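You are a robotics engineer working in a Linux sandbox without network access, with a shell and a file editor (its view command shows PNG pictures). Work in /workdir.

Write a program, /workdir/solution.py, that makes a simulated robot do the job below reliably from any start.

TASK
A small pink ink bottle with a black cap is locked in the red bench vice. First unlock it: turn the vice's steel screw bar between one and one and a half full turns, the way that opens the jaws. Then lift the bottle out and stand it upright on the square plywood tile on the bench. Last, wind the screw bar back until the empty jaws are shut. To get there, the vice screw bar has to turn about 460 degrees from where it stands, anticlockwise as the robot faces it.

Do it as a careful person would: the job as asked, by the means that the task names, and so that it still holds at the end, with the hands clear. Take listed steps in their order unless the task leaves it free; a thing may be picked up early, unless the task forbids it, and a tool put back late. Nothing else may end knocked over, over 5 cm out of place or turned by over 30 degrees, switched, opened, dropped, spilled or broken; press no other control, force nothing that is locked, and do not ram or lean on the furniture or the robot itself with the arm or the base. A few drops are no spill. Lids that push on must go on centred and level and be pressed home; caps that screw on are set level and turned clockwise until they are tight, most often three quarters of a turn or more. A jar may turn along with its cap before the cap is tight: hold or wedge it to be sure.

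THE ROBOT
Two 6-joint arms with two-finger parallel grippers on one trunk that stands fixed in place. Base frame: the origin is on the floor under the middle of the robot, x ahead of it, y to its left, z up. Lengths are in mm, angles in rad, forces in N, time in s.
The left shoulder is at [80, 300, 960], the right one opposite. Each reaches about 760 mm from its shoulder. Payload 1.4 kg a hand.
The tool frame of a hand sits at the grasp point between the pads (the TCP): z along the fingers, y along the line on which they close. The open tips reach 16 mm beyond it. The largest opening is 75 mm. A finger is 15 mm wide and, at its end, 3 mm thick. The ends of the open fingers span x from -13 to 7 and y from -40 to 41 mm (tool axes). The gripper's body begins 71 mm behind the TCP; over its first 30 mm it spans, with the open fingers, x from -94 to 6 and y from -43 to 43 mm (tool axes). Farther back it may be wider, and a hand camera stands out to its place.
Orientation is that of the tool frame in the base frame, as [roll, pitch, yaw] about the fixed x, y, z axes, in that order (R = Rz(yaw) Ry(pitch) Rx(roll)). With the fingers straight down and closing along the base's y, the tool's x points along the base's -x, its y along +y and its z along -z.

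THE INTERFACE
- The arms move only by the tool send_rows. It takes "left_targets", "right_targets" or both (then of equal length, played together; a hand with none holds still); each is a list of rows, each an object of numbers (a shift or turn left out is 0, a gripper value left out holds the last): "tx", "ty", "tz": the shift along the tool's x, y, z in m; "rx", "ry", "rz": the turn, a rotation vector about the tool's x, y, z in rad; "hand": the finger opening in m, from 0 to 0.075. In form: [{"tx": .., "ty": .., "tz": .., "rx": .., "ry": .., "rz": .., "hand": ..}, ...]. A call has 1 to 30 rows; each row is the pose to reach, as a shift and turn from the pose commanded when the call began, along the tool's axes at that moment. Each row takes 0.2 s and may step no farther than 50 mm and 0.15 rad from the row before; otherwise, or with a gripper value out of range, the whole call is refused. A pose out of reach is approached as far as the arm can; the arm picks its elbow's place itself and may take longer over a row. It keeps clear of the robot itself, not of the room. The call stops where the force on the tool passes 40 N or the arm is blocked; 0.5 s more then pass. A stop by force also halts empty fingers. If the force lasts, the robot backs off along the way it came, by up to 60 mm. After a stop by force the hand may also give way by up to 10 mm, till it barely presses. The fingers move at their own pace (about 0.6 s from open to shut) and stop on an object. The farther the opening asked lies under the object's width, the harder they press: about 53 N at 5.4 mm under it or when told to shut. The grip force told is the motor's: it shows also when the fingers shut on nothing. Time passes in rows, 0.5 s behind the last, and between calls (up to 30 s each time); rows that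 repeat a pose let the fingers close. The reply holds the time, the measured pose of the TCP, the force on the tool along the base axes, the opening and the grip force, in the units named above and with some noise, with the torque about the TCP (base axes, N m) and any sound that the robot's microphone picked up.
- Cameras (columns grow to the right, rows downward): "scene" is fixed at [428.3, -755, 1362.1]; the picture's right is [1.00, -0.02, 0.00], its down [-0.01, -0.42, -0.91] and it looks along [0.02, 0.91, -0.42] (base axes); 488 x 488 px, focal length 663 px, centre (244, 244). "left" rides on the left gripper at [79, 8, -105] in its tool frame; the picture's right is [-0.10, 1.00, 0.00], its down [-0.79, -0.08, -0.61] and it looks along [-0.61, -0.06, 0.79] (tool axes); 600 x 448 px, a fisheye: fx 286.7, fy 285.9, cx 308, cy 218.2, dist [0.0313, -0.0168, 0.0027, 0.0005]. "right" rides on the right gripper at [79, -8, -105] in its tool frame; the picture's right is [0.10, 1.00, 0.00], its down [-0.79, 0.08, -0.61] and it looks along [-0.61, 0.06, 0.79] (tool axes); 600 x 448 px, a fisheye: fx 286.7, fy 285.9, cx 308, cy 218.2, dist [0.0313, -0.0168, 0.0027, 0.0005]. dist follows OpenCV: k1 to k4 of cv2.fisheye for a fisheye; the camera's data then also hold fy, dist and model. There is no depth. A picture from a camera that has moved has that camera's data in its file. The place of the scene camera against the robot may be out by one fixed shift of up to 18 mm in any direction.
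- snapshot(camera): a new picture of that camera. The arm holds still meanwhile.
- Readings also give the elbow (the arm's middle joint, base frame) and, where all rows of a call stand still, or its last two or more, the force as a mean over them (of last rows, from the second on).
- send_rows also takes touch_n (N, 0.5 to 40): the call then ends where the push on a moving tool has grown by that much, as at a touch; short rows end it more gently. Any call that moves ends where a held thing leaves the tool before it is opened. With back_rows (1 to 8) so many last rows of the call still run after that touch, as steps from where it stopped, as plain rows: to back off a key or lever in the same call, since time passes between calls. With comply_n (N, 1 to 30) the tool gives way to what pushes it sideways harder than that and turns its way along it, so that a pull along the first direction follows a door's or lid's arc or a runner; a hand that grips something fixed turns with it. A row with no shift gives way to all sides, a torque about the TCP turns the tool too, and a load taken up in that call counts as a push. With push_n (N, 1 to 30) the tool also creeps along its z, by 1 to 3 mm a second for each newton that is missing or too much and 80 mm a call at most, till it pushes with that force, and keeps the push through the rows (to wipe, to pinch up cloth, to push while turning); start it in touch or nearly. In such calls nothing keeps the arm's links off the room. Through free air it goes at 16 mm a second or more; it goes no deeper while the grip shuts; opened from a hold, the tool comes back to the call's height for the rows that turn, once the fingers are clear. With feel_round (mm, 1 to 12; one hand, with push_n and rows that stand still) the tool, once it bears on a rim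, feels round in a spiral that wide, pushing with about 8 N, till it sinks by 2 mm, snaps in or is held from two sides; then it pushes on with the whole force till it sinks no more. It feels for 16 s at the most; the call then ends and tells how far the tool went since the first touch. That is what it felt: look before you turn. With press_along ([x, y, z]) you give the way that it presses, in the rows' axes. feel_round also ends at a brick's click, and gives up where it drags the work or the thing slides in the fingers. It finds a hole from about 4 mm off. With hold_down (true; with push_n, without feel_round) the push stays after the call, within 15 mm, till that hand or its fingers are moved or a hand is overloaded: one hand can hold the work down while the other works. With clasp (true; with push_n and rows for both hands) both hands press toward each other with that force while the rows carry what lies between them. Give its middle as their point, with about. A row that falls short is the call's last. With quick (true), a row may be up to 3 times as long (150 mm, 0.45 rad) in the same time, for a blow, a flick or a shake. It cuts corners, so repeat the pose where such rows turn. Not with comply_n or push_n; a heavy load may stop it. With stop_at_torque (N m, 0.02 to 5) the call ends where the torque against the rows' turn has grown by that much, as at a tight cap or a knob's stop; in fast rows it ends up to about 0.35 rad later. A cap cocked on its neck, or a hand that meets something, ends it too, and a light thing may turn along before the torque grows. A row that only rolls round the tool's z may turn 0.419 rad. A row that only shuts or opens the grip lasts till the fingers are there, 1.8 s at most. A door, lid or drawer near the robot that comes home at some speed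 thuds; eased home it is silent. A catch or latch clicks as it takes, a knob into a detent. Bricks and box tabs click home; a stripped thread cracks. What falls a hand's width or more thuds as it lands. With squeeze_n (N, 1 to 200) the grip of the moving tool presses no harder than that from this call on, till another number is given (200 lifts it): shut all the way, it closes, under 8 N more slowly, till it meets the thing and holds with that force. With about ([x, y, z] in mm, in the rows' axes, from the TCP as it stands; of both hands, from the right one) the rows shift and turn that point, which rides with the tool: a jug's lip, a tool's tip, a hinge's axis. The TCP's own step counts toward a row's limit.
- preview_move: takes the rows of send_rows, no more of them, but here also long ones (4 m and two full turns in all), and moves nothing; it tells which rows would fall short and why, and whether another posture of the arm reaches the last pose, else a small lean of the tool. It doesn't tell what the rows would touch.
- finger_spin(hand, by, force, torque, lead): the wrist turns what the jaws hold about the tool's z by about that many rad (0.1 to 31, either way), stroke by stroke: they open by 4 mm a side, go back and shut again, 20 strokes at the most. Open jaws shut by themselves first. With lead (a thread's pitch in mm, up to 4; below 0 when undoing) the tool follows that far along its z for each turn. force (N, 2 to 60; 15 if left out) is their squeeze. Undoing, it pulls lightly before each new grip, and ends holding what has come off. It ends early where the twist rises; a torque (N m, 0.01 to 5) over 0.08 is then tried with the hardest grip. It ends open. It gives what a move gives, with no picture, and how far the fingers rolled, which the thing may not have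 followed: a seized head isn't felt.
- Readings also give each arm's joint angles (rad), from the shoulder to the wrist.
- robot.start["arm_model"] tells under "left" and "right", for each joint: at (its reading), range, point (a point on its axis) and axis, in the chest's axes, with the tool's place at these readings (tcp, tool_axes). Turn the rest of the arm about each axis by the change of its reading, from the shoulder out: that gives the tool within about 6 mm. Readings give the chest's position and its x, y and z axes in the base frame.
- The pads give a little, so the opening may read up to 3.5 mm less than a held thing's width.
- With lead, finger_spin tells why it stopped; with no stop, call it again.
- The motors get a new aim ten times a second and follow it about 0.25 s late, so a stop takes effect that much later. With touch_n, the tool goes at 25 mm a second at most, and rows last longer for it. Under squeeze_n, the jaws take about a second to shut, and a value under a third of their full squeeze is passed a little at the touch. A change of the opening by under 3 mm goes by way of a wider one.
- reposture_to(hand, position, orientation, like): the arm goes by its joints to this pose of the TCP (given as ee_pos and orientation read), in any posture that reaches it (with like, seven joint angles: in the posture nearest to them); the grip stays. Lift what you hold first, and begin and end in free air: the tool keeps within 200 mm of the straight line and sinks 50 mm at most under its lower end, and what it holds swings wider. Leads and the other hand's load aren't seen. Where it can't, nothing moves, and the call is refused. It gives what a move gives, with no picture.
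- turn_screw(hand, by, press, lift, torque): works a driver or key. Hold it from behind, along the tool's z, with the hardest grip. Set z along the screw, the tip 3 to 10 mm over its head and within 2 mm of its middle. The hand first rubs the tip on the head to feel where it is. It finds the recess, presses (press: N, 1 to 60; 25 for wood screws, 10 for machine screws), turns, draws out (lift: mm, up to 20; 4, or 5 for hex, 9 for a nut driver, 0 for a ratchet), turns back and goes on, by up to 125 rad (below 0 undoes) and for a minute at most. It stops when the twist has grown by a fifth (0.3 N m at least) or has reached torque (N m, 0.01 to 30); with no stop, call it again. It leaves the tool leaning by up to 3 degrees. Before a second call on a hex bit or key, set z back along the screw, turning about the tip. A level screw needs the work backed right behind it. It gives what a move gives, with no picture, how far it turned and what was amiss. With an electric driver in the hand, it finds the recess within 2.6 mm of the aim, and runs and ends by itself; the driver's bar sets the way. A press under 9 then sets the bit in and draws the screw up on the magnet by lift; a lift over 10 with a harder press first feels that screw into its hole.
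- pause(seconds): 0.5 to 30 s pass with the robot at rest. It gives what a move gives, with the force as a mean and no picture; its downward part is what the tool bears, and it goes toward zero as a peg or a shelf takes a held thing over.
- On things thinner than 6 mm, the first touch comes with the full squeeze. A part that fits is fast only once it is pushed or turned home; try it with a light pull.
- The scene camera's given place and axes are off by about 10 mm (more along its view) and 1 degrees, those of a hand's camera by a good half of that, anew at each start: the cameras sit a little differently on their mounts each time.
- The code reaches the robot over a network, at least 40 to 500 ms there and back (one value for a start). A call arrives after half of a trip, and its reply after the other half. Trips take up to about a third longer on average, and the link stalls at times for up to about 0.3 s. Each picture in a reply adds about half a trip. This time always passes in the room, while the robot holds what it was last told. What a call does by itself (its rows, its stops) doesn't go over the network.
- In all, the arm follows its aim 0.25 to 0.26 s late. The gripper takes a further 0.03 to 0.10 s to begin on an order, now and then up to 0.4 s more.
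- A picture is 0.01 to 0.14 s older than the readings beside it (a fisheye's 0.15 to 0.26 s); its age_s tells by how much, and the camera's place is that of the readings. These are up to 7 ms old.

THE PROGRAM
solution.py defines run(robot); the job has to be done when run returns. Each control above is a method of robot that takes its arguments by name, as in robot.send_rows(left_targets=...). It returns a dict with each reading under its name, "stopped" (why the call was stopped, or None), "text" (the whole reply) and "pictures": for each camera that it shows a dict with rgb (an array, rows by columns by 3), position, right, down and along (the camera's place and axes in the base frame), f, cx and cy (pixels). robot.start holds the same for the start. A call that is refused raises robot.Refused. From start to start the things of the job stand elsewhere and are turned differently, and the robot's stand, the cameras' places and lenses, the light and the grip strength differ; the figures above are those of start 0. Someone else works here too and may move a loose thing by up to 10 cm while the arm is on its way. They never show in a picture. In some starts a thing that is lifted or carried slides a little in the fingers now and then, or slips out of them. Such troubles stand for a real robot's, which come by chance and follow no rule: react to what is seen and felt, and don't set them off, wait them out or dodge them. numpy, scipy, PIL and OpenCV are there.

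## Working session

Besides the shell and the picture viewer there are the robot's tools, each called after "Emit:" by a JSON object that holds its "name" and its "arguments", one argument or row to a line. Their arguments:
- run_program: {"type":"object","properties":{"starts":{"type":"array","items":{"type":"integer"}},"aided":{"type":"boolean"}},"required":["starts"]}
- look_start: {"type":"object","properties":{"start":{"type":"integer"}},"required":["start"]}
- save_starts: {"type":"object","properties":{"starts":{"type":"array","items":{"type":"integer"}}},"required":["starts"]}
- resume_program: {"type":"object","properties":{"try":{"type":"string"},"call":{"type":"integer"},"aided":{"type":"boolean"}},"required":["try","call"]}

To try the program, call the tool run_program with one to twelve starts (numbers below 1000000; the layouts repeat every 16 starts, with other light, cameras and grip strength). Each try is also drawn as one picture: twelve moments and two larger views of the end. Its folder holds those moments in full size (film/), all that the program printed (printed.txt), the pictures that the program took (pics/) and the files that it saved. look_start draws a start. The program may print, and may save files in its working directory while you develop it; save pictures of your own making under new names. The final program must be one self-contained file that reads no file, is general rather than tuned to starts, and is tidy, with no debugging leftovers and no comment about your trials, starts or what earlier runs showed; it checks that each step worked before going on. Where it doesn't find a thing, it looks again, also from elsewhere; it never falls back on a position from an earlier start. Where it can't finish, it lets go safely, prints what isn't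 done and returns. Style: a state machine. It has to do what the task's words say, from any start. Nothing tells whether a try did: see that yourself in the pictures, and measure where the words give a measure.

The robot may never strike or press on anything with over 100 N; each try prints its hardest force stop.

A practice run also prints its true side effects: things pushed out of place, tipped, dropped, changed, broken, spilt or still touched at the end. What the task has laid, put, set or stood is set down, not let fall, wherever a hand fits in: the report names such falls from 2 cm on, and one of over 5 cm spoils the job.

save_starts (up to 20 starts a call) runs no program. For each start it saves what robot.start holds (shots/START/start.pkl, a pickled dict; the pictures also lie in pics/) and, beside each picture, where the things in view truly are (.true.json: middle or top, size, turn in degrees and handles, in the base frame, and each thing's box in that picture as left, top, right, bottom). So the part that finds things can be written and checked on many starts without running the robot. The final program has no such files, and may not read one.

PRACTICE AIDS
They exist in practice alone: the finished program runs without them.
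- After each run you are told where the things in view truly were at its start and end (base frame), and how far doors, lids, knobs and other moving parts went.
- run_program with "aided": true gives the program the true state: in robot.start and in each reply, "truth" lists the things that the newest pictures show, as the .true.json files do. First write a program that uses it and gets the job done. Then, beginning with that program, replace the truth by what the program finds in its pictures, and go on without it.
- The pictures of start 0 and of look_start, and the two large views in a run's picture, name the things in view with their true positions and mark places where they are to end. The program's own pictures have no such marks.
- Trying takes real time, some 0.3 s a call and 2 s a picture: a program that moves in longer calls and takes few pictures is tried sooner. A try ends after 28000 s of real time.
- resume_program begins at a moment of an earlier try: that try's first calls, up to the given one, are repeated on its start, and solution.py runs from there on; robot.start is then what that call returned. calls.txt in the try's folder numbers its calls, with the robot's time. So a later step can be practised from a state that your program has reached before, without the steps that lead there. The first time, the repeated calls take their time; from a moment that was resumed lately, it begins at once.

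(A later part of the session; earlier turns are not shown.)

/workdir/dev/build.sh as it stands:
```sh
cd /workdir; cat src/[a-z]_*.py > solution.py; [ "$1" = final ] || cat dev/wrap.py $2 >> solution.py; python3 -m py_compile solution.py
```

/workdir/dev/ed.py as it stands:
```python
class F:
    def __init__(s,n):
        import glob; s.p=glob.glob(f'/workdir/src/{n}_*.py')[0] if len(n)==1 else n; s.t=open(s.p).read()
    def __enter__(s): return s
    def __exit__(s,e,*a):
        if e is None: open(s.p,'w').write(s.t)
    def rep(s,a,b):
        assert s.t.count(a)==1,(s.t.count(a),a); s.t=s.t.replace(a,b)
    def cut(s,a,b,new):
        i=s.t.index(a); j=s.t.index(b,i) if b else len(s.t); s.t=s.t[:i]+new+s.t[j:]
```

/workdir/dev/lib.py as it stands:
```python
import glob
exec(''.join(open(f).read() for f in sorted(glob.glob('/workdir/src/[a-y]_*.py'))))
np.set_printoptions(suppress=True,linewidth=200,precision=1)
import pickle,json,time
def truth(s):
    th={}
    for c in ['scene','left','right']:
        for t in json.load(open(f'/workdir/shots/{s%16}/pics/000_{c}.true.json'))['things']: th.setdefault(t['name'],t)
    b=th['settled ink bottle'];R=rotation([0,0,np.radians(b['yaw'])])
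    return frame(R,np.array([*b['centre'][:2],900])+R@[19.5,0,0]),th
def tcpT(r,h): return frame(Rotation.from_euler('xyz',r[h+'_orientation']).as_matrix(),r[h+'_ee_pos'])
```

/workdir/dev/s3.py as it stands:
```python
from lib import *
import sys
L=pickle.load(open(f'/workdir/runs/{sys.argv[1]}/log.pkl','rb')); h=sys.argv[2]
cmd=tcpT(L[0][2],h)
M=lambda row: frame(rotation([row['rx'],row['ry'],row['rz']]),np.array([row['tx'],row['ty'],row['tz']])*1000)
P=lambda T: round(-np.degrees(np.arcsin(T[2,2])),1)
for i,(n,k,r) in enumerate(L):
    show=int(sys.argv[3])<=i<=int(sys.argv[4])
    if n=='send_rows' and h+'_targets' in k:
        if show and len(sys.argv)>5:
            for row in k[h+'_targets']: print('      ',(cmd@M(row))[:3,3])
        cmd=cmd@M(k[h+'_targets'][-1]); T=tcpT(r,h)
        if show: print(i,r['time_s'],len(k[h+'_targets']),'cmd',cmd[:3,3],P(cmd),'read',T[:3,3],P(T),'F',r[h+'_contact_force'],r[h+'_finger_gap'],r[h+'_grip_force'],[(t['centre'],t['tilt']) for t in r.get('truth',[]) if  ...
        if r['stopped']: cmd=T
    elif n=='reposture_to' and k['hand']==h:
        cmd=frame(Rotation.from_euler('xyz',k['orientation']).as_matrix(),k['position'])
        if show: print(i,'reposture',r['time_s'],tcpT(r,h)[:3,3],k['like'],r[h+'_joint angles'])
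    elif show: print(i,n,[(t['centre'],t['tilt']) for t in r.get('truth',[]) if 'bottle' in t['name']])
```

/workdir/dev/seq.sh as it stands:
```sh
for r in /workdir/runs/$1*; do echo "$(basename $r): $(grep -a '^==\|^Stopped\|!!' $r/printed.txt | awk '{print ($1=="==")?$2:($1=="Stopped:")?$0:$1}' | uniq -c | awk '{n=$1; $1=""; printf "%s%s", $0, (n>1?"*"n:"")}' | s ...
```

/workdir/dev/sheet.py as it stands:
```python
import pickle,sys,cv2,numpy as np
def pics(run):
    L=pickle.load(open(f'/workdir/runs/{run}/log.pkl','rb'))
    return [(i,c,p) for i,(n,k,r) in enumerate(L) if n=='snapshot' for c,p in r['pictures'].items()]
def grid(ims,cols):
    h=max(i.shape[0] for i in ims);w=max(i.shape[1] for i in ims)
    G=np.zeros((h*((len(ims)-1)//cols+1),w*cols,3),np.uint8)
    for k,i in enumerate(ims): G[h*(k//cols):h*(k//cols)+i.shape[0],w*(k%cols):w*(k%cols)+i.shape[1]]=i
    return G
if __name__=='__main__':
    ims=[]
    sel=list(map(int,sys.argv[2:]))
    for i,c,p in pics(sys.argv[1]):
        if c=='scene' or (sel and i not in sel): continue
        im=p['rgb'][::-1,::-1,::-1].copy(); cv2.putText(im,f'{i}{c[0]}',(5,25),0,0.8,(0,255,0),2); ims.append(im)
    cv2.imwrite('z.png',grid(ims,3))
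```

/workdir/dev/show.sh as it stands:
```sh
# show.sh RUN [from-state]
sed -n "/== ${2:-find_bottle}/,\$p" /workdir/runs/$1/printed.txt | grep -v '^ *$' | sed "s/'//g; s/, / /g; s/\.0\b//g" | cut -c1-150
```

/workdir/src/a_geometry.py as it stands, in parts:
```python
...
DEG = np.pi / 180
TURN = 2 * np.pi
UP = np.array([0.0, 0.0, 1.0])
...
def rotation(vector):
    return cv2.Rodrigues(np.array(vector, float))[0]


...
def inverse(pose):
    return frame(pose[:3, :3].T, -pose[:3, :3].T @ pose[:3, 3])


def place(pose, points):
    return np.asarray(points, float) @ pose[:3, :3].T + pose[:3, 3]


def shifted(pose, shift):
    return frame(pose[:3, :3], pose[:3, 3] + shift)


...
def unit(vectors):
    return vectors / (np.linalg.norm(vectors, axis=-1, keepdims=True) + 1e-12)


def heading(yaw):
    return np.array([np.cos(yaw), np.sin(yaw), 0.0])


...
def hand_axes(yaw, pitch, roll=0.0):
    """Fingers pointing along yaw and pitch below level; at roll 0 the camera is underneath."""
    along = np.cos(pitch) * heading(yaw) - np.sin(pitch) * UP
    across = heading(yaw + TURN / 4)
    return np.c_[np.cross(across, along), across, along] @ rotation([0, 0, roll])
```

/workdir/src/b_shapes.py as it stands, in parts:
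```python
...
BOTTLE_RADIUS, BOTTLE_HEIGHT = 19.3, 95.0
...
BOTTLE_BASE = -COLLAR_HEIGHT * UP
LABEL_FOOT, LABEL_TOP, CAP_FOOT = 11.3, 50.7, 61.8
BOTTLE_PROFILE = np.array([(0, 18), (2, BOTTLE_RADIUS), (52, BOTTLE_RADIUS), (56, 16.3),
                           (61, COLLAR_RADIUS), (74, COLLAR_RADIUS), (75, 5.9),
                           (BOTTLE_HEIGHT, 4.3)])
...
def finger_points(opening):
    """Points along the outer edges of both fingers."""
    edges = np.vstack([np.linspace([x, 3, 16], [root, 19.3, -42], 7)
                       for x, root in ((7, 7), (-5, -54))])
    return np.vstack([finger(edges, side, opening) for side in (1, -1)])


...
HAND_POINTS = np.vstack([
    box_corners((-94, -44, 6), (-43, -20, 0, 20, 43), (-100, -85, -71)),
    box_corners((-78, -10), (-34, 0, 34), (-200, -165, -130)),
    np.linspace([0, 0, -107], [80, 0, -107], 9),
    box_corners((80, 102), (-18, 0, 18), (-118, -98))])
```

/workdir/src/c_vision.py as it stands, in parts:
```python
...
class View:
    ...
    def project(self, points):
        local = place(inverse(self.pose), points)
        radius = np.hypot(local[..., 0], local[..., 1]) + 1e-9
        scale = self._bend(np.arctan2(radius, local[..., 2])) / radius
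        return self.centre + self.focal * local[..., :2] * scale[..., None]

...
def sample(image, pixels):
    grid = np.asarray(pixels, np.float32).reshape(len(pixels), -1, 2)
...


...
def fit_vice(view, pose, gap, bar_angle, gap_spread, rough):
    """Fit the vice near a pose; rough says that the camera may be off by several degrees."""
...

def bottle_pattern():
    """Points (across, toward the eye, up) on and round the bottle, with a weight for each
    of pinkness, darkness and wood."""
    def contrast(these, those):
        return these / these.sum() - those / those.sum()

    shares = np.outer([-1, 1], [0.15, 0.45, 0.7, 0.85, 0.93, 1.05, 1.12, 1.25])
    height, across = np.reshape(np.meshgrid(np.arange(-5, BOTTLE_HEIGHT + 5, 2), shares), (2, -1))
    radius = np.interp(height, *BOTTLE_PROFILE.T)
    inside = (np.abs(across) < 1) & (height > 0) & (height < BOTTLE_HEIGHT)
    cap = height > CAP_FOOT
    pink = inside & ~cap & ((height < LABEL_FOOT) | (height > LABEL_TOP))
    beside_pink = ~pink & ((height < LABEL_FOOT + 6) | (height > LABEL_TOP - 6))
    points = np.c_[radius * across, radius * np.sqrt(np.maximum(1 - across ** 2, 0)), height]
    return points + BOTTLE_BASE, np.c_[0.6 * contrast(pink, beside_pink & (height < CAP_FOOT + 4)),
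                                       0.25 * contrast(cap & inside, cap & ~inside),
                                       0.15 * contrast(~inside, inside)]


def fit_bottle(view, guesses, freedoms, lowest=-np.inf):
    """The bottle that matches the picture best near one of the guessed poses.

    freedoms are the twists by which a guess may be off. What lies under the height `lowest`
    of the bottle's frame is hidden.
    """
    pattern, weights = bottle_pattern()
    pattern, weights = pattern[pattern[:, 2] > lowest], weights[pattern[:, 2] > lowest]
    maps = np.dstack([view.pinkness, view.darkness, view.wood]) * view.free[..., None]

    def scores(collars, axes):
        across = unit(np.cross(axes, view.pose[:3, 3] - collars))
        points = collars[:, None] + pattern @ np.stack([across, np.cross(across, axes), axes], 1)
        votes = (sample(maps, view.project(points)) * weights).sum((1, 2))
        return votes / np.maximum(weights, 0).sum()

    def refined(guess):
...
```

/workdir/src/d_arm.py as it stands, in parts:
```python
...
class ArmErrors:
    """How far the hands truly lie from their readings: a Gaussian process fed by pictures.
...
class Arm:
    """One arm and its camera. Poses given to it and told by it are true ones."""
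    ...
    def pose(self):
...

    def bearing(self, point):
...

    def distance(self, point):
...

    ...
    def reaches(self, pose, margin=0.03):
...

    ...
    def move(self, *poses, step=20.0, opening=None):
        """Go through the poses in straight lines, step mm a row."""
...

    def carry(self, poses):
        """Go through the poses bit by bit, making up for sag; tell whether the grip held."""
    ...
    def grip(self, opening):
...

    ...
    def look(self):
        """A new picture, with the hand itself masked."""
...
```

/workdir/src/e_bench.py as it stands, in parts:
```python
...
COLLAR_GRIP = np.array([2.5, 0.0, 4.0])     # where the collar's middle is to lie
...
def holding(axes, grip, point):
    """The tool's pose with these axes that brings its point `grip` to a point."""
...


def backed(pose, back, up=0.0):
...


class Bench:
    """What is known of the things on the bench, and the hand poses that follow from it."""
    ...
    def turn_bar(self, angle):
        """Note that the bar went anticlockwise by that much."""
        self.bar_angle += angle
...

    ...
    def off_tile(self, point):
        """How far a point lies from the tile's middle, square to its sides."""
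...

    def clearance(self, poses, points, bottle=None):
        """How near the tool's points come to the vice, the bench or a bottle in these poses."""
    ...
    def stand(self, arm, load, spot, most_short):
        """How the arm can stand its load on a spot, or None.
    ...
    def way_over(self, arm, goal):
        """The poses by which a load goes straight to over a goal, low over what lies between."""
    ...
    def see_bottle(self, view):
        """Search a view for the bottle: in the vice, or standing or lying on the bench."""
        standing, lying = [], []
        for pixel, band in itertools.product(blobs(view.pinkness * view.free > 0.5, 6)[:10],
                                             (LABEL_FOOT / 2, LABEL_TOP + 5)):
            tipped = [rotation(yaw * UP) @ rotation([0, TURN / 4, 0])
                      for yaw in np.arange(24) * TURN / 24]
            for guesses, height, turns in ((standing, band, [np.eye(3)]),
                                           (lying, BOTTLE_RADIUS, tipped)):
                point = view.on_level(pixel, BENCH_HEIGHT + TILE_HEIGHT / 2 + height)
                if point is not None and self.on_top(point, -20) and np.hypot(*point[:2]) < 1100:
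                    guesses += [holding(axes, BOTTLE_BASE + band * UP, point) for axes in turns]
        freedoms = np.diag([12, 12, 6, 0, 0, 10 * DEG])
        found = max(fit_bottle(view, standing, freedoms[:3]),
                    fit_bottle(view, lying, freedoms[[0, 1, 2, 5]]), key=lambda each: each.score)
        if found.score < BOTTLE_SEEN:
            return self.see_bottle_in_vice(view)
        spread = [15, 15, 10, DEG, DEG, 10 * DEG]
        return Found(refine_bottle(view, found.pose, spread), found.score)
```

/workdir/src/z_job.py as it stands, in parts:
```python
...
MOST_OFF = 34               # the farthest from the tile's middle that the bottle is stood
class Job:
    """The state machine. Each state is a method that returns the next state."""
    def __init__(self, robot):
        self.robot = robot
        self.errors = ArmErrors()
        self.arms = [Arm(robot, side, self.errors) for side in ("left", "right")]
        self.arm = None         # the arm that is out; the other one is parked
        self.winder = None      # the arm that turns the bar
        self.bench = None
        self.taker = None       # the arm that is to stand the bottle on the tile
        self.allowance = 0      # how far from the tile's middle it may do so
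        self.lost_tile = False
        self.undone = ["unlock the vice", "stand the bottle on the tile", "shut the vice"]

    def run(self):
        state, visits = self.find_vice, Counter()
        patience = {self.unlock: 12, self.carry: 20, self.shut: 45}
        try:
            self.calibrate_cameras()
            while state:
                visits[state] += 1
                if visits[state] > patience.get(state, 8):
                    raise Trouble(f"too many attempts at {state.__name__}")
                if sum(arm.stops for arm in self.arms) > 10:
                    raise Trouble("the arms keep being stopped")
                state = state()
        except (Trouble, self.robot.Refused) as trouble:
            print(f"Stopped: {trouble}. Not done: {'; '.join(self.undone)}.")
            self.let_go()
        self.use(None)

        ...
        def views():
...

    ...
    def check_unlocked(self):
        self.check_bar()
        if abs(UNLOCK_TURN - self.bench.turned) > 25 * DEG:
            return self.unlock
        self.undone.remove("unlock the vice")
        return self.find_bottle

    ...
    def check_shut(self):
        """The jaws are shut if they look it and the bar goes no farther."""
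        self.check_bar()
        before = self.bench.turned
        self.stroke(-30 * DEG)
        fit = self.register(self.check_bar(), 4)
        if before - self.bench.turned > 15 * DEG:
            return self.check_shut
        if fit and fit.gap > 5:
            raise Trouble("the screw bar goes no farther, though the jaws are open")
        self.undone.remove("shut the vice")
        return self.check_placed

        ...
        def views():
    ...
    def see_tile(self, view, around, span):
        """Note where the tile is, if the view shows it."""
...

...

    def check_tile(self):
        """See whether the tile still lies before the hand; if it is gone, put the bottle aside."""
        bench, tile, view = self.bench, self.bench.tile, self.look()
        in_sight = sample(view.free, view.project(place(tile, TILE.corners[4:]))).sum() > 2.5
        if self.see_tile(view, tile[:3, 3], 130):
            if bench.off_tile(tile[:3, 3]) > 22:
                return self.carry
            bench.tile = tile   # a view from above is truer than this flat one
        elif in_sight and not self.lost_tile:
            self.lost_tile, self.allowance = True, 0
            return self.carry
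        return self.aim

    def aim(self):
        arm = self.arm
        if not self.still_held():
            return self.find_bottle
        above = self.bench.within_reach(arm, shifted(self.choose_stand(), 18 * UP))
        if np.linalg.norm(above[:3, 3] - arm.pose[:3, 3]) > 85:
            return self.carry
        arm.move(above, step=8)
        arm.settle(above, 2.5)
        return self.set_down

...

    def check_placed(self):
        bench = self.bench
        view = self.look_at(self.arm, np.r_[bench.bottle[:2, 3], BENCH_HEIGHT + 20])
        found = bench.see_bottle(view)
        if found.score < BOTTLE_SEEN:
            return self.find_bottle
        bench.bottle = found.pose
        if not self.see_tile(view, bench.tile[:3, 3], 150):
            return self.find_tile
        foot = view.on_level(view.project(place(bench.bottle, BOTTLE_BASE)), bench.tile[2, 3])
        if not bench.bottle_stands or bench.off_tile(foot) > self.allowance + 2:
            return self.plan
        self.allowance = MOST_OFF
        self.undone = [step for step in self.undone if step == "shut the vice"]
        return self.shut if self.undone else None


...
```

```bash
cd /workdir/dev; export OMP_NUM_THREADS=1; sh show.sh 015_start15 pick | tail -42 | grep -v fit_vice | cut -c1-110; python3 sheet.py 015_start15 138 140 144 146 148 150
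```

```text
      find_tile 0.26 [645. 366. 909.]
== aim t 189.3 cpu 24 (turned 450) left
  [121l] (bottle [553 358 991] 2) (d tile [547 359 904] 0)
      still_held 19.4 ([1.7 -0.1 3.2] pitch 24 roll 0)
      stand left (([622.1 356.4 979.9] yaw 6 pitch 23.8) 4)
      settle [ 1.1 -0.1 -1.7 -0.  -0.2 -0. ] z 996.2
== set_down t 197.2 cpu 24 (turned 450) left
      sink True ([625.6 355.9 980] yaw 6 pitch 20.3) base [632.2 356.5 909.4]
  [133l] (bottle [612 358 957] 2) (d tile [547 359 904] 0)
      still_held 19.4 ([2.1 -0.1 2.6] pitch 24 roll 0)
== check_placed t 212.8 cpu 25 (turned 450) left
  [138l] (bottle [674 379 919] 90) (d tile [547 359 904] 0)
      see_bottle 0.09 ([601.2 51.4 1030] yaw 0 pitch -90)
== find_bottle t 217 cpu 26 (turned 450) left
  [140l] (bottle [674 379 919] 90) (d tile [547 359 904] 0)
      see_bottle 0.02 ([558.7 83.2 1030] yaw 0 pitch -90)
  [142s] (bottle [674 379 919] 90) (d tile [547 359 904] 0)
      see_bottle 0.01 ([572.2 71.6 1030] yaw 0 pitch -90)
  [144l] (bottle [674 379 919] 90) (d tile [547 359 904] 0)
      see_bottle 0.01 ([578.4 66.6 1030] yaw 0 pitch -90)
  [146l] (bottle [674 379 919] 90) (d tile [547 359 904] 0)
      see_bottle -0 ([578.4 66.6 1030] yaw 0 pitch -90)
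  [148l] (bottle [674 379 919] 90) (d tile [547 359 904] 0)
      see_bottle 0 ([579.8 66.9 1030] yaw 0 pitch -90)
  [150l] (bottle [674 379 919] 90) (d tile [547 359 904] 0)
      see_bottle 0.02 ([580 63.9 1030] yaw 0 pitch -90)
  [152l] (bottle [674 379 919] 90) (d tile [547 359 904] 0)
      see_bottle -0 ([567.1 84.5 1030] yaw 0 pitch -90)
  [155r] (bottle [674 379 919] 90) (d tile [547 359 904] 0)
      see_bottle 0.05 ([576.9 59.6 1030] yaw 0 pitch -90)
Stopped: the bottle is nowhere to be seen. Not done: shut the vice.
  !![157] {right hand out of reach approached as far as the arm can: row 3 (row 3: joint 4 at its end (1 is at
```

View /workdir/dev/z.png

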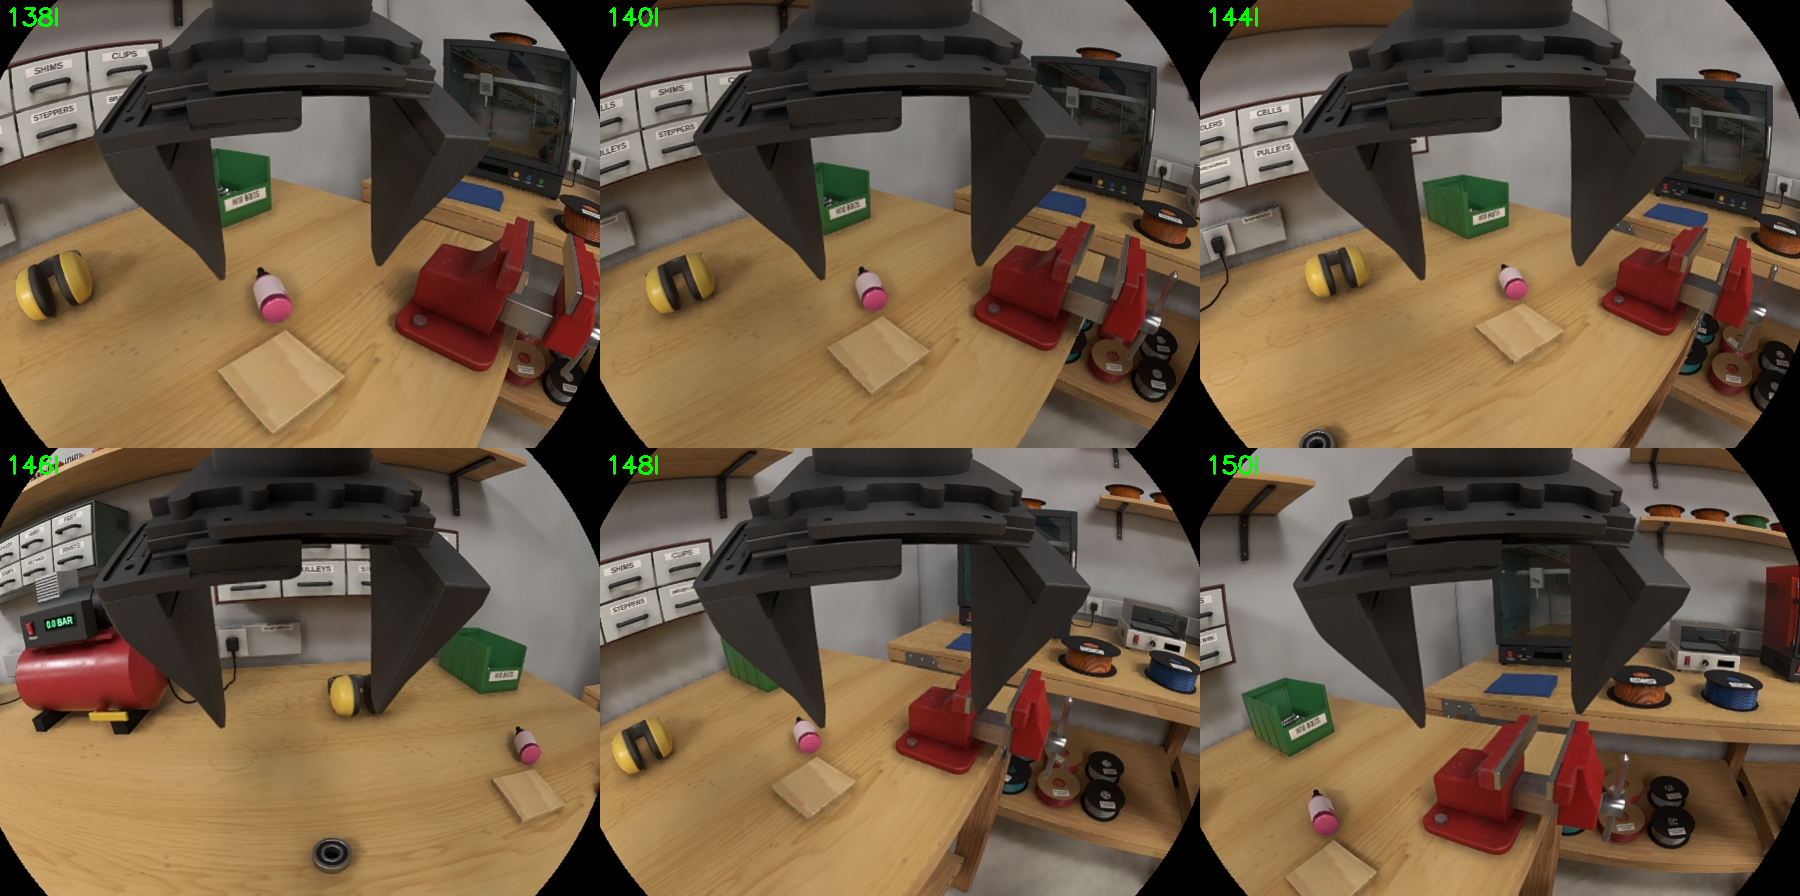

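```bash
cd /workdir/dev; export OMP_NUM_THREADS=1; cat > e6.py <<'E'
from ed import F
with F('c') as f:
    f.cut('def bottle_pattern(','def fit_bottle(','''def bottle_pattern():
    """Points (across, toward the eye, up) on and round the bottle, and their weights for
    pinkness, darkness and wood: as seen from the cap's end, and from the base's."""
    def contrast(these, those):
        return these / these.sum() - those / those.sum()

    shares = np.outer([-1, 1], [0.15, 0.45, 0.7, 0.85, 0.93, 1.05, 1.12, 1.25])
    height, across = np.reshape(np.meshgrid(np.arange(-5, BOTTLE_HEIGHT + 5, 2), shares), (2, -1))
    radius = np.interp(height, *BOTTLE_PROFILE.T)
    inside = (np.abs(across) < 1) & (height > 0) & (height < BOTTLE_HEIGHT)
    cap = height > CAP_FOOT
    bands = inside & ~cap & ((height < LABEL_FOOT) | (height > LABEL_TOP))
    base = (np.abs(across) < 1) & (height < LABEL_FOOT)
    low, high = height < LABEL_FOOT + 6, (height > LABEL_TOP - 6) & (height < CAP_FOOT + 4)
    weights = [np.c_[0.6 * contrast(pink, near & ~pink),
                     0.25 * contrast(cap & inside, cap & ~inside), 0.15 * contrast(~inside, inside)]
               for pink, near in ((bands, low | high), (base, height < LABEL_TOP - 15))]
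    points = np.c_[radius * across, radius * np.sqrt(np.maximum(1 - across ** 2, 0)), height]
    return points + BOTTLE_BASE, np.array(weights)


''')
    f.rep("pattern[pattern[:, 2] > lowest], weights[pattern[:, 2] > lowest]","pattern[pattern[:, 2] > lowest], weights[:, pattern[:, 2] > lowest]")
    f.rep('''        across = unit(np.cross(axes, view.pose[:3, 3] - collars))
''','''        to_eye = unit(view.pose[:3, 3] - collars)
        across = unit(np.cross(axes, to_eye))
''')
    f.rep('''        votes = (sample(maps, view.project(points)) * weights).sum((1, 2))
        return votes / np.maximum(weights, 0).sum()
''','''        from_base = ((axes * to_eye).sum(1) < -0.5).astype(int)
        votes = (sample(maps, view.project(points)) * weights[from_base]).sum((1, 2))
        return votes / np.maximum(weights[0], 0).sum()
''')
with F('e') as f:
    f.rep("(LABEL_FOOT / 2, LABEL_TOP + 5)):","(LABEL_FOOT / 2, LABEL_TOP + 5)):")
with F('z') as f:
    f.rep('''        self.lost_tile = False
        self.undone = ["unlock the vice", "stand the bottle on the tile", "shut the vice"]
''','''        self.lost_tile = False
        self.unlocked = self.placed = self.jaws_shut = False
''')
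    f.rep('''            print(f"Stopped: {trouble}. Not done: {'; '.join(self.undone)}.")
''','''            steps = {"unlock the vice": self.unlocked, "stand the bottle on the tile": self.placed,
                     "shut the vice": self.jaws_shut}
            undone = "; ".join(step for step, done in steps.items() if not done)
            print(f"Stopped: {trouble}. Not done: {undone}.")
''')
    f.rep('self.undone.remove("unlock the vice")','self.unlocked = True')
    f.rep('self.undone.remove("shut the vice")','self.jaws_shut = True')
    f.rep('''    def check_placed(self):
        bench = self.bench
''','''    def check_placed(self):
        """See whether the bottle stands on the tile; this is done again at the very end."""
        bench, self.placed = self.bench, False
''')
    f.rep('''        self.allowance = MOST_OFF
        self.undone = [step for step in self.undone if step == "shut the vice"]
        return self.shut if self.undone else None
''','''        self.placed, self.allowance = True, MOST_OFF
        return None if self.jaws_shut else self.shut
''')
    f.cut("    def check_tile(","    def aim(",'''    def check_tile(self):
        """See whether the tile still lies before the hand; if it is gone, put the bottle aside."""
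        arm, bench, tile = self.arm, self.bench, self.bench.tile
        seen = self.see_tile(self.look(), tile[:3, 3], 130)
        if not seen:
            before, yaw = arm.pose, bearing(arm.pose[:3, 2])
            aside = shifted(before, 75 * heading(yaw + TURN / 4) - 60 * heading(yaw))
            if not arm.carry(bench.way_over(arm, aside)):
                return self.carry
            seen = self.see_tile(self.look(), tile[:3, 3], 130)
            if not arm.carry(bench.way_over(arm, before)):
                return self.carry
        if not seen and not self.lost_tile:
            self.lost_tile, self.allowance = True, 0
            return self.carry
        if bench.off_tile(tile[:3, 3]) > 22:
            return self.carry
        bench.tile = tile   # the view from above was truer than these flat ones
        return self.aim

''')
E
python3 e6.py; cat > ly.py <<'E'
from lib import *
import sys,data
run=sys.argv[1]; V=pickle.load(open(f'/workdir/runs/{run}/tiles.pkl','rb'))[0]['vice']; b=Bench(V); b.turn_bar(458*DEG)
Vt=truth(int(run.split('start')[1]))[0]
vs=data.views(run,sys.argv[2])
for i in map(int,sys.argv[3:]):
    v,T,l,tr=vs[i]; v.pose=T@v.pose
    for rough in (True,False):
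        f=fit_vice(v,V,b.gap,b.bar_angle,0.3,rough)
        if f.share>0.6: v.pose=V@inverse(f.pose)@v.pose
    r=b.see_bottle(v); B=Vt@inverse(V)@r.pose
    print(i,round(f.share,2),round(r.score,2),place(B,-20.5*UP),round(bearing(B[:3,2])/DEG),B[2,2].round(2),tr['bottle']['centre'])
E
python3 ly.py 015_start15 left 100 138 140 144 146 148 150
```

```text
100 0.94 0.61 [547.9 359.7 955.5] 167 1.0 [549.0, 359.0, 956.0]
138 0.91 0.63 [680.  380.7 915. ] 18 0.0 [674.0, 379.0, 919.0]
140 0.96 0.59 [680.3 381.  914.2] 18 0.0 [674.0, 379.0, 919.0]
144 0.98 0.53 [681.2 380.4 914.3] 19 0.0 [674.0, 379.0, 919.0]
146 0.0 0.53 [676.2 404.1 927.1] 21 0.01 [674.0, 379.0, 919.0]
148 0.77 0.5 [683.8 359.8 908.6] -14 0.0 [674.0, 379.0, 919.0]
150 0.98 0.56 [678.5 381.3 915.6] 19 0.0 [674.0, 379.0, 919.0]
```

```bash
cd /workdir/dev; cat > t_tip.py <<'E'
_tips = [(0, 0, 40), (0, 0, -40)]
_armed = [1]
_am = Job.aim
def _a(self):
    if not (_tips and _armed): return _am(self)
    _armed.pop(); t = _tips.pop(0); print('TEST tip', t); arm = self.arm
    spot = self.bench.tile[:3, 3] + self.bench.vice[:3, :3] @ [105, 20 * np.sign(t[2]), -9]
    goal = self.bench.stand(arm, arm.load, spot, 10).pose
    arm.carry(self.bench.way_over(arm, goal))
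    axes = rotation(t[2] * DEG * heading(bearing(goal[:3, 2]))) @ goal[:3, :3]
    p = holding(axes, place(arm.load, BOTTLE_BASE), spot + 18 * UP)
    arm.move(shifted(p, 15 * UP), p, step=10); arm.grip(75); arm.grip(75)
    self.bench.bottle = arm.pose @ arm.load; arm.load = None
    arm.move(backed(arm.pose, 40, 60))
    return self.find_bottle
_a.__name__ = 'aim'; Job.aim = _a
def _again(self):
    if not _tips: return None
    _armed.append(1); self.allowance = 0
    return self.plan
Job.shut = _again
E
cd ..; sh dev/build.sh dev dev/t_tip.py
```

```text
(no output)
```

Emit:
{"name": "run_program", "arguments": {
  "starts": [4,7,20],
  "aided": true
}}

```text
start 4: the program ran to its end; ended at 89 s after 59 calls; force stops 0; side effects: none; picture: runs/016_start4/film.png
truly, at the start (base frame, mm): vice screw bar middle [574.0, 79.0, 946.0], turned to 2340.0 degrees (shut 0.0, open 200.0); settled ink bottle middle [638.0, 143.0, 1010.0], turned 45.0 degrees; plywood tile middle [491.0, 364.0, 904.0], turned 143.0 degrees; new ball bearing middle [408.0, 521.0, 906.0], turned -45.0 degrees; vice jaw middle [627.0, 132.0, 970.0], slid to 39.0 (shut 0.0, open 80.0); damp filament spool middle [704.0, -577.0, 932.0], turned -135.0 degrees
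truly, at the end (base frame, mm): vice screw bar middle [569.0, 74.0, 946.0], turned to 2800.6 degrees (shut 0.0, open 200.0); settled ink bottle middle [633.0, 138.0, 1010.0], turned 45.0 degrees; plywood tile middle [491.0, 364.0, 904.0], turned 143.0 degrees; new ball bearing middle [408.0, 521.0, 906.0], turned -45.0 degrees; vice jaw middle [621.0, 126.0, 970.0], slid to 46.7 (shut 0.0, open 80.0); damp filament spool middle [704.0, -577.0, 932.0], turned -135.0 degrees
truly, parts that move: vice screw bar turns from 0 (shut) to 200 (open) degrees: 2340 at the start, 2340 to 2800.6 on the way, 2800.6 at the end; vice jaw slides from 0 (shut) to 80 (open) mm: 39 at the start, 39 to 46.7 on the way, 46.7 at the end

start 7: the program ran to its end; ended at 105 s after 59 calls; force stops 0; side effects: none; picture: runs/016_start7/film.png
truly, at the start (base frame, mm): vice screw bar middle [609.0, 114.0, 946.0], turned to 2340.0 degrees (shut 0.0, open 200.0); settled ink bottle middle [674.0, 179.0, 1010.0], turned 45.0 degrees; plywood tile middle [494.0, 456.0, 904.0], turned -146.0 degrees; new ball bearing middle [455.0, 569.0, 906.0], turned -45.0 degrees; vice jaw middle [662.0, 167.0, 970.0], slid to 39.0 (shut 0.0, open 80.0); damp filament spool middle [740.0, -542.0, 932.0], turned -135.0 degrees
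truly, at the end (base frame, mm): vice screw bar middle [604.0, 109.0, 946.0], turned to 2800.5 degrees (shut 0.0, open 200.0); settled ink bottle middle [668.0, 173.0, 1010.0], turned 45.0 degrees; plywood tile middle [494.0, 456.0, 904.0], turned -146.0 degrees; new ball bearing middle [455.0, 569.0, 906.0], turned -45.0 degrees; vice jaw middle [657.0, 162.0, 970.0], slid to 46.7 (shut 0.0, open 80.0); damp filament spool middle [740.0, -542.0, 932.0], turned -135.0 degrees; resin beaker middle [379.0, -832.0, 970.0], turned -135.0 degrees
truly, parts that move: vice screw bar turns from 0 (shut) to 200 (open) degrees: 2340 at the start, 2340 to 2800.5 on the way, 2800.5 at the end; vice jaw slides from 0 (shut) to 80 (open) mm: 39 at the start, 39 to 46.7 on the way, 46.7 at the end

start 20: the program ran to its end; ended at 91 s after 59 calls; force stops 0; side effects: none; picture: runs/016_start20/film.png
truly, at the start (base frame, mm): vice screw bar middle [574.0, 79.0, 946.0], turned to 2340.0 degrees (shut 0.0, open 200.0); settled ink bottle middle [638.0, 143.0, 1010.0], turned 45.0 degrees; plywood tile middle [491.0, 364.0, 904.0], turned 143.0 degrees; new ball bearing middle [408.0, 521.0, 906.0], turned -45.0 degrees; vice jaw middle [627.0, 132.0, 970.0], slid to 39.0 (shut 0.0, open 80.0); damp filament spool middle [704.0, -577.0, 932.0], turned -135.0 degrees
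truly, at the end (base frame, mm): vice screw bar middle [569.0, 74.0, 946.0], turned to 2800.5 degrees (shut 0.0, open 200.0); settled ink bottle middle [633.0, 138.0, 1010.0], turned 45.0 degrees; plywood tile middle [491.0, 364.0, 904.0], turned 143.0 degrees; vice jaw middle [621.0, 126.0, 970.0], slid to 46.7 (shut 0.0, open 80.0)
truly, parts that move: vice screw bar turns from 0 (shut) to 200 (open) degrees: 2340 at the start, 2340 to 2800.5 on the way, 2800.5 at the end; vice jaw slides from 0 (shut) to 80 (open) mm: 39 at the start, 39 to 46.7 on the way, 46.7 at the end
```

```bash
cd /workdir/dev; sh seq.sh 016; for s in 4 7 20; do sh show.sh 016_start$s pick | sed -n '/TEST/,$p' | grep -v 'fit_vice\|settle\|stand \|find_tile' | cut -c1-100 | head -32; done
```

```text
016_start20:  unlock*3 c_unlocked f_bottle f_tile plan pick plan Stopped: the bottle or the tile is out of reach. Not done: stand the bottle on the tile; shut the vice. !![57]
016_start4:  unlock*3 c_unlocked f_bottle f_tile plan pick plan Stopped: the bottle or the tile is out of reach. Not done: stand the bottle on the tile; shut the vice. !![57]
016_start7:  unlock*3 c_unlocked f_bottle f_tile plan pick plan Stopped: the bottle or the tile is out of reach. Not done: stand the bottle on the tile; shut the vice. !![57]
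```

```bash
cd /workdir/dev; export OMP_NUM_THREADS=1; sh show.sh 016_start4 plan | grep 'grasp\|see_bottle'; cat > g1.py <<'E'
from lib import *
L=pickle.load(open('/workdir/runs/016_start4/log.pkl','rb'))
class R: start=L[0][2]
for s in (4,7,1,6,15):
  V,th=truth(s); b=Bench(V); b.turn_bar(458*DEG); b.bottle=b.between_jaws
  for side in ('left','right'):
    arm=Arm(R,side,ArmErrors()); st=arm.bearing(b.bottle[:3,3])
    print(s,side,'d',round(arm.distance(b.bottle[:3,3])),'rel',round((st-bearing(V[:3,0]))/DEG))
    for p in (23,17):
        row=[]
        for y in range(-40,41,10):
            pose=holding(hand_axes(st+y*DEG,p*DEG),COLLAR_GRIP,b.bottle[:3,3])
            ok=arm.reaches(pose) and arm.reaches(shifted(pose,81*UP))
            row.append(f"{y}:{b.clearance([pose,backed(pose,30,8)],HAND_POINTS):.0f}/{b.clearance([pose],finger_points(30)):.1f}{'' if ok else 'X'}")
        if any(r[-1]!='X' for r in row): print('   ',p,*row)
E
python3 g1.py; python3 s3.py 013_start4 left 60 70 | cut -c1-160;  python3 s3.py 013_start6 left 60 69 | cut -c1-160
```

```text
      grasp left ([612.4 140.5 1033.9] yaw -16 pitch 23)
      grasp right None
      see_bottle 0.42 ([821.4 70.1 915.4] yaw -35 pitch 0.2)
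      grasp left None
      grasp left None
      grasp right None
4 left d 595 rel -61
    23 -40:31/0.1X -30:31/0.5 -20:31/0.5 -10:31/0.5 0:27/1.6 10:27/3.7 20:31/4.3 30:29/4.3 40:27/4.3X
    17 -40:24/-0.1 -30:24/0.6 -20:24/0.6 -10:24/0.6 0:24/1.9 10:24/3.4 20:24/3.4 30:22/3.4 40:19/3.4
4 right d 721 rel -8
7 left d 621 rel -57
    23 -40:31/0.5X -30:31/0.5X -20:31/0.5 -10:31/0.6 0:24/2.4 10:31/4.3 20:30/4.3 30:28/4.3X 40:23/4.6X
    17 -40:24/0.4 -30:24/0.6 -20:24/0.6 -10:24/0.8 0:22/2.7 10:24/3.4 20:23/3.4 30:21/3.4 40:19/4.8
7 right d 771 rel -7
1 left d 618 rel -67
    23 -40:31/-0.4X -30:31/0.5 -20:31/0.5 -10:31/0.5 0:31/0.6 10:24/2.3 20:31/4.3 30:30/4.3 40:28/4.3X
    17 -40:24/-0.7 -30:24/0.4 -20:24/0.6 -10:24/0.6 0:24/0.8 10:23/2.6 20:24/3.4 30:23/3.4 40:21/3.4
1 right d 680 rel -12
6 left d 648 rel -73
    23 -40:31/-0.7X -30:31/-0.1X -20:31/0.5X -10:31/0.5X 0:31/0.5 10:29/1.2X 20:23/3.2X 30:31/4.3X 40:29/4.3X
    17 -40:24/-1.0X -30:24/-0.3X -20:24/0.6 -10:24/0.6 0:24/0.6 10:24/1.5 20:22/3.4 30:24/3.4X 40:22/3.4X
6 right d 645 rel -18
    23 -40:24/2.2X -30:31/4.3X -20:30/4.3X -10:28/4.3 0:24/4.3 10:18/7.8 20:22/8.1X 30:27/6.2X 40:28/4.3X
    17 -40:23/2.5X -30:24/3.4 -20:23/3.4 -10:21/3.4 0:19/4.5 10:15/6.3 20:19/6.3 30:19/6.0 40:22/3.4X
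15 left d 554 rel -70
    23 -40:31/-0.6 -30:31/0.2 -20:31/0.5 -10:31/0.5 0:31/0.5 10:27/1.8 20:28/3.9 30:31/4.3 40:29/4.3
    17 -40:24/-0.9 -30:24/0.0 -20:24/0.6 -10:24/0.6 0:24/0.6 10:24/2.1 20:24/3.4 30:23/3.4 40:21/3.4
15 right d 623 rel -9
    23 -40:30/4.2X -30:30/4.3X -20:28/4.3 -10:25/4.3 0:18/7.5 10:21/8.1 20:27/6.6 30:28/4.3X 40:29/4.3X
    17 -40:24/3.4 -30:23/3.4 -20:21/3.4 -10:19/4.1 0:15/6.1 10:19/6.3 20:17/6.0 30:20/3.4 40:21/3.4
60 85.0 2 cmd [ 609.4  145.8 1058.9] 21.7 read [ 604.7  145.5 1057.7] 22.5 F [-4.9, 0.4, -0.7] 33.8 0.1 [([633.0, 138.0, 1010.0], 0)]
61 85.9 2 cmd [ 614.1  146.1 1060.1] 20.9 read [ 610.5  145.7 1061.6] 21.1 F [-0.2, 0.4, 0.2] 33.8 0.1 [([633.0, 138.0, 1010.0], 0)]
62 87.1 3 cmd [ 610.2  146.3 1051.1] 22.6 read [ 608.9  145.9 1057.4] 21.9 F [1.5, 0.1, 0.0] 33.8 0.1 [([633.0, 138.0, 1010.0], 0)]
63 88.5 4 cmd [ 629.7  139.6 1042.9] 21.7 read [ 625.9  140.7 1045. ] 21.8 F [-4.8, 1.1, -1.0] 33.8 0.0 [([633.0, 138.0, 1010.0], 0)]
64 89.6 3 cmd [ 635.4  138.  1037.3] 21.6 read [ 631.4  139.5 1037.7] 22.0 F [-4.7, 1.1, -0.4] 33.8 0.1 [([633.0, 138.0, 1010.0], 0)]
65 91.2 4 cmd [ 635.4  138.  1037.3] 21.6 read [ 631.9  138.8 1038.7] 21.8 F [-5.5, 1.5, -0.2] 19.6 55.2 [([634.0, 139.0, 1010.0], 1)]
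66 93.3 8 cmd [ 631.8  138.5 1119.6] 21.8 read [ 629.2  139.8 1116. ] 22.5 F [-5.8, 1.3, -4.1] 20.0 54.8 [([630.0, 141.0, 1087.0], 1)]
67 snapshot [([630.0, 141.0, 1087.0], 1)]
68 95.1 3 cmd [ 616.3  153.8 1129.6] 22.7 read [ 618.5  150.2 1113.3] 24.9 F [3.8, -1.0, -0.3] 20.0 55.3 [([618.0, 149.0, 1084.0], 3)]
69 96.3 3 cmd [ 590.5  182.7 1137.9] 23.1 read [ 590.1  180.1 1127.6] 24.9 F [5.9, -1.6, 1.7] 20.0 54.8 [([590.0, 179.0, 1099.0], 3)]
70 97.5 3 cmd [ 564.6  211.7 1135.9] 23.5 read [ 563.   210.2 1125.7] 25.6 F [5.5, -0.4, 1.8] 20.0 55.1 [([562.0, 210.0, 1097.0], 4)]
60 107.0 2 cmd [ 607.7    4.8 1069.7] 19.8 read [ 603.6    5.3 1070.1] 20.1 F [-6.4, 2.9, -1.5] 34.0 0.0 [([633.0, -3.0, 1010.0], 0)]
61 108.3 2 cmd [ 611.8    4.2 1069.2] 19.5 read [ 609.     3.7 1073.1] 19.3 F [-6.2, 3.4, -1.8] 34.0 0.0 [([633.0, -3.0, 1010.0], 0)]
62 109.8 3 cmd [ 607.2    6.7 1072.2] 19.5 read [ 608.4    4.4 1071.5] 19.6 F [5.2, -3.9, 2.2] 34.0 0.1 [([633.0, -3.0, 1010.0], 0)]
63 111.0 2 cmd [ 606.4    6.9 1070.6] 19.7 read [ 607.4    5.  1067.1] 20.1 F [4.0, -1.9, 2.0] 34.0 0.1 [([633.0, -3.0, 1010.0], 0)]
64 112.9 5 cmd [ 627.3   -3.8 1053.8] 19.8 read [ 624.3   -4.3 1057.2] 19.6 F [-6.6, 4.0, -2.6] 34.0 0.1 [([633.0, -3.0, 1010.0], 0)]
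65 114.3 3 cmd [ 632.7   -4.3 1047.8] 19.7 read [ 629.2   -5.6 1048.9] 20.0 F [-7.2, 2.8, -2.0] 34.0 0.1 [([633.0, -3.0, 1010.0], 0)]
66 116.2 4 cmd [ 632.7   -4.3 1047.8] 19.7 read [ 629.9   -5.3 1049.6] 19.8 F [-2.8, 1.9, 0.3] 19.5 58.3 [([633.0, -3.0, 1010.0], 0)]
67 118.6 8 cmd [ 628.9   -5.1 1130.4] 19.8 read [ 627.5   -4.1 1128.4] 20.3 F [-10.2, 6.1, -6.3] 19.5 58.5 [([630.0, -1.0, 1088.0], 1)]
68 snapshot [([630.0, -1.0, 1088.0], 1)]
69 121.2 3 cmd [ 626.4   14.9 1139. ] 20.5 read [ 626.5   14.6 1118.8] 23.0 F [-5.1, 1.9, -5.1] 19.5 58.1 [([628.0, 17.0, 1078.0], 3)]
```

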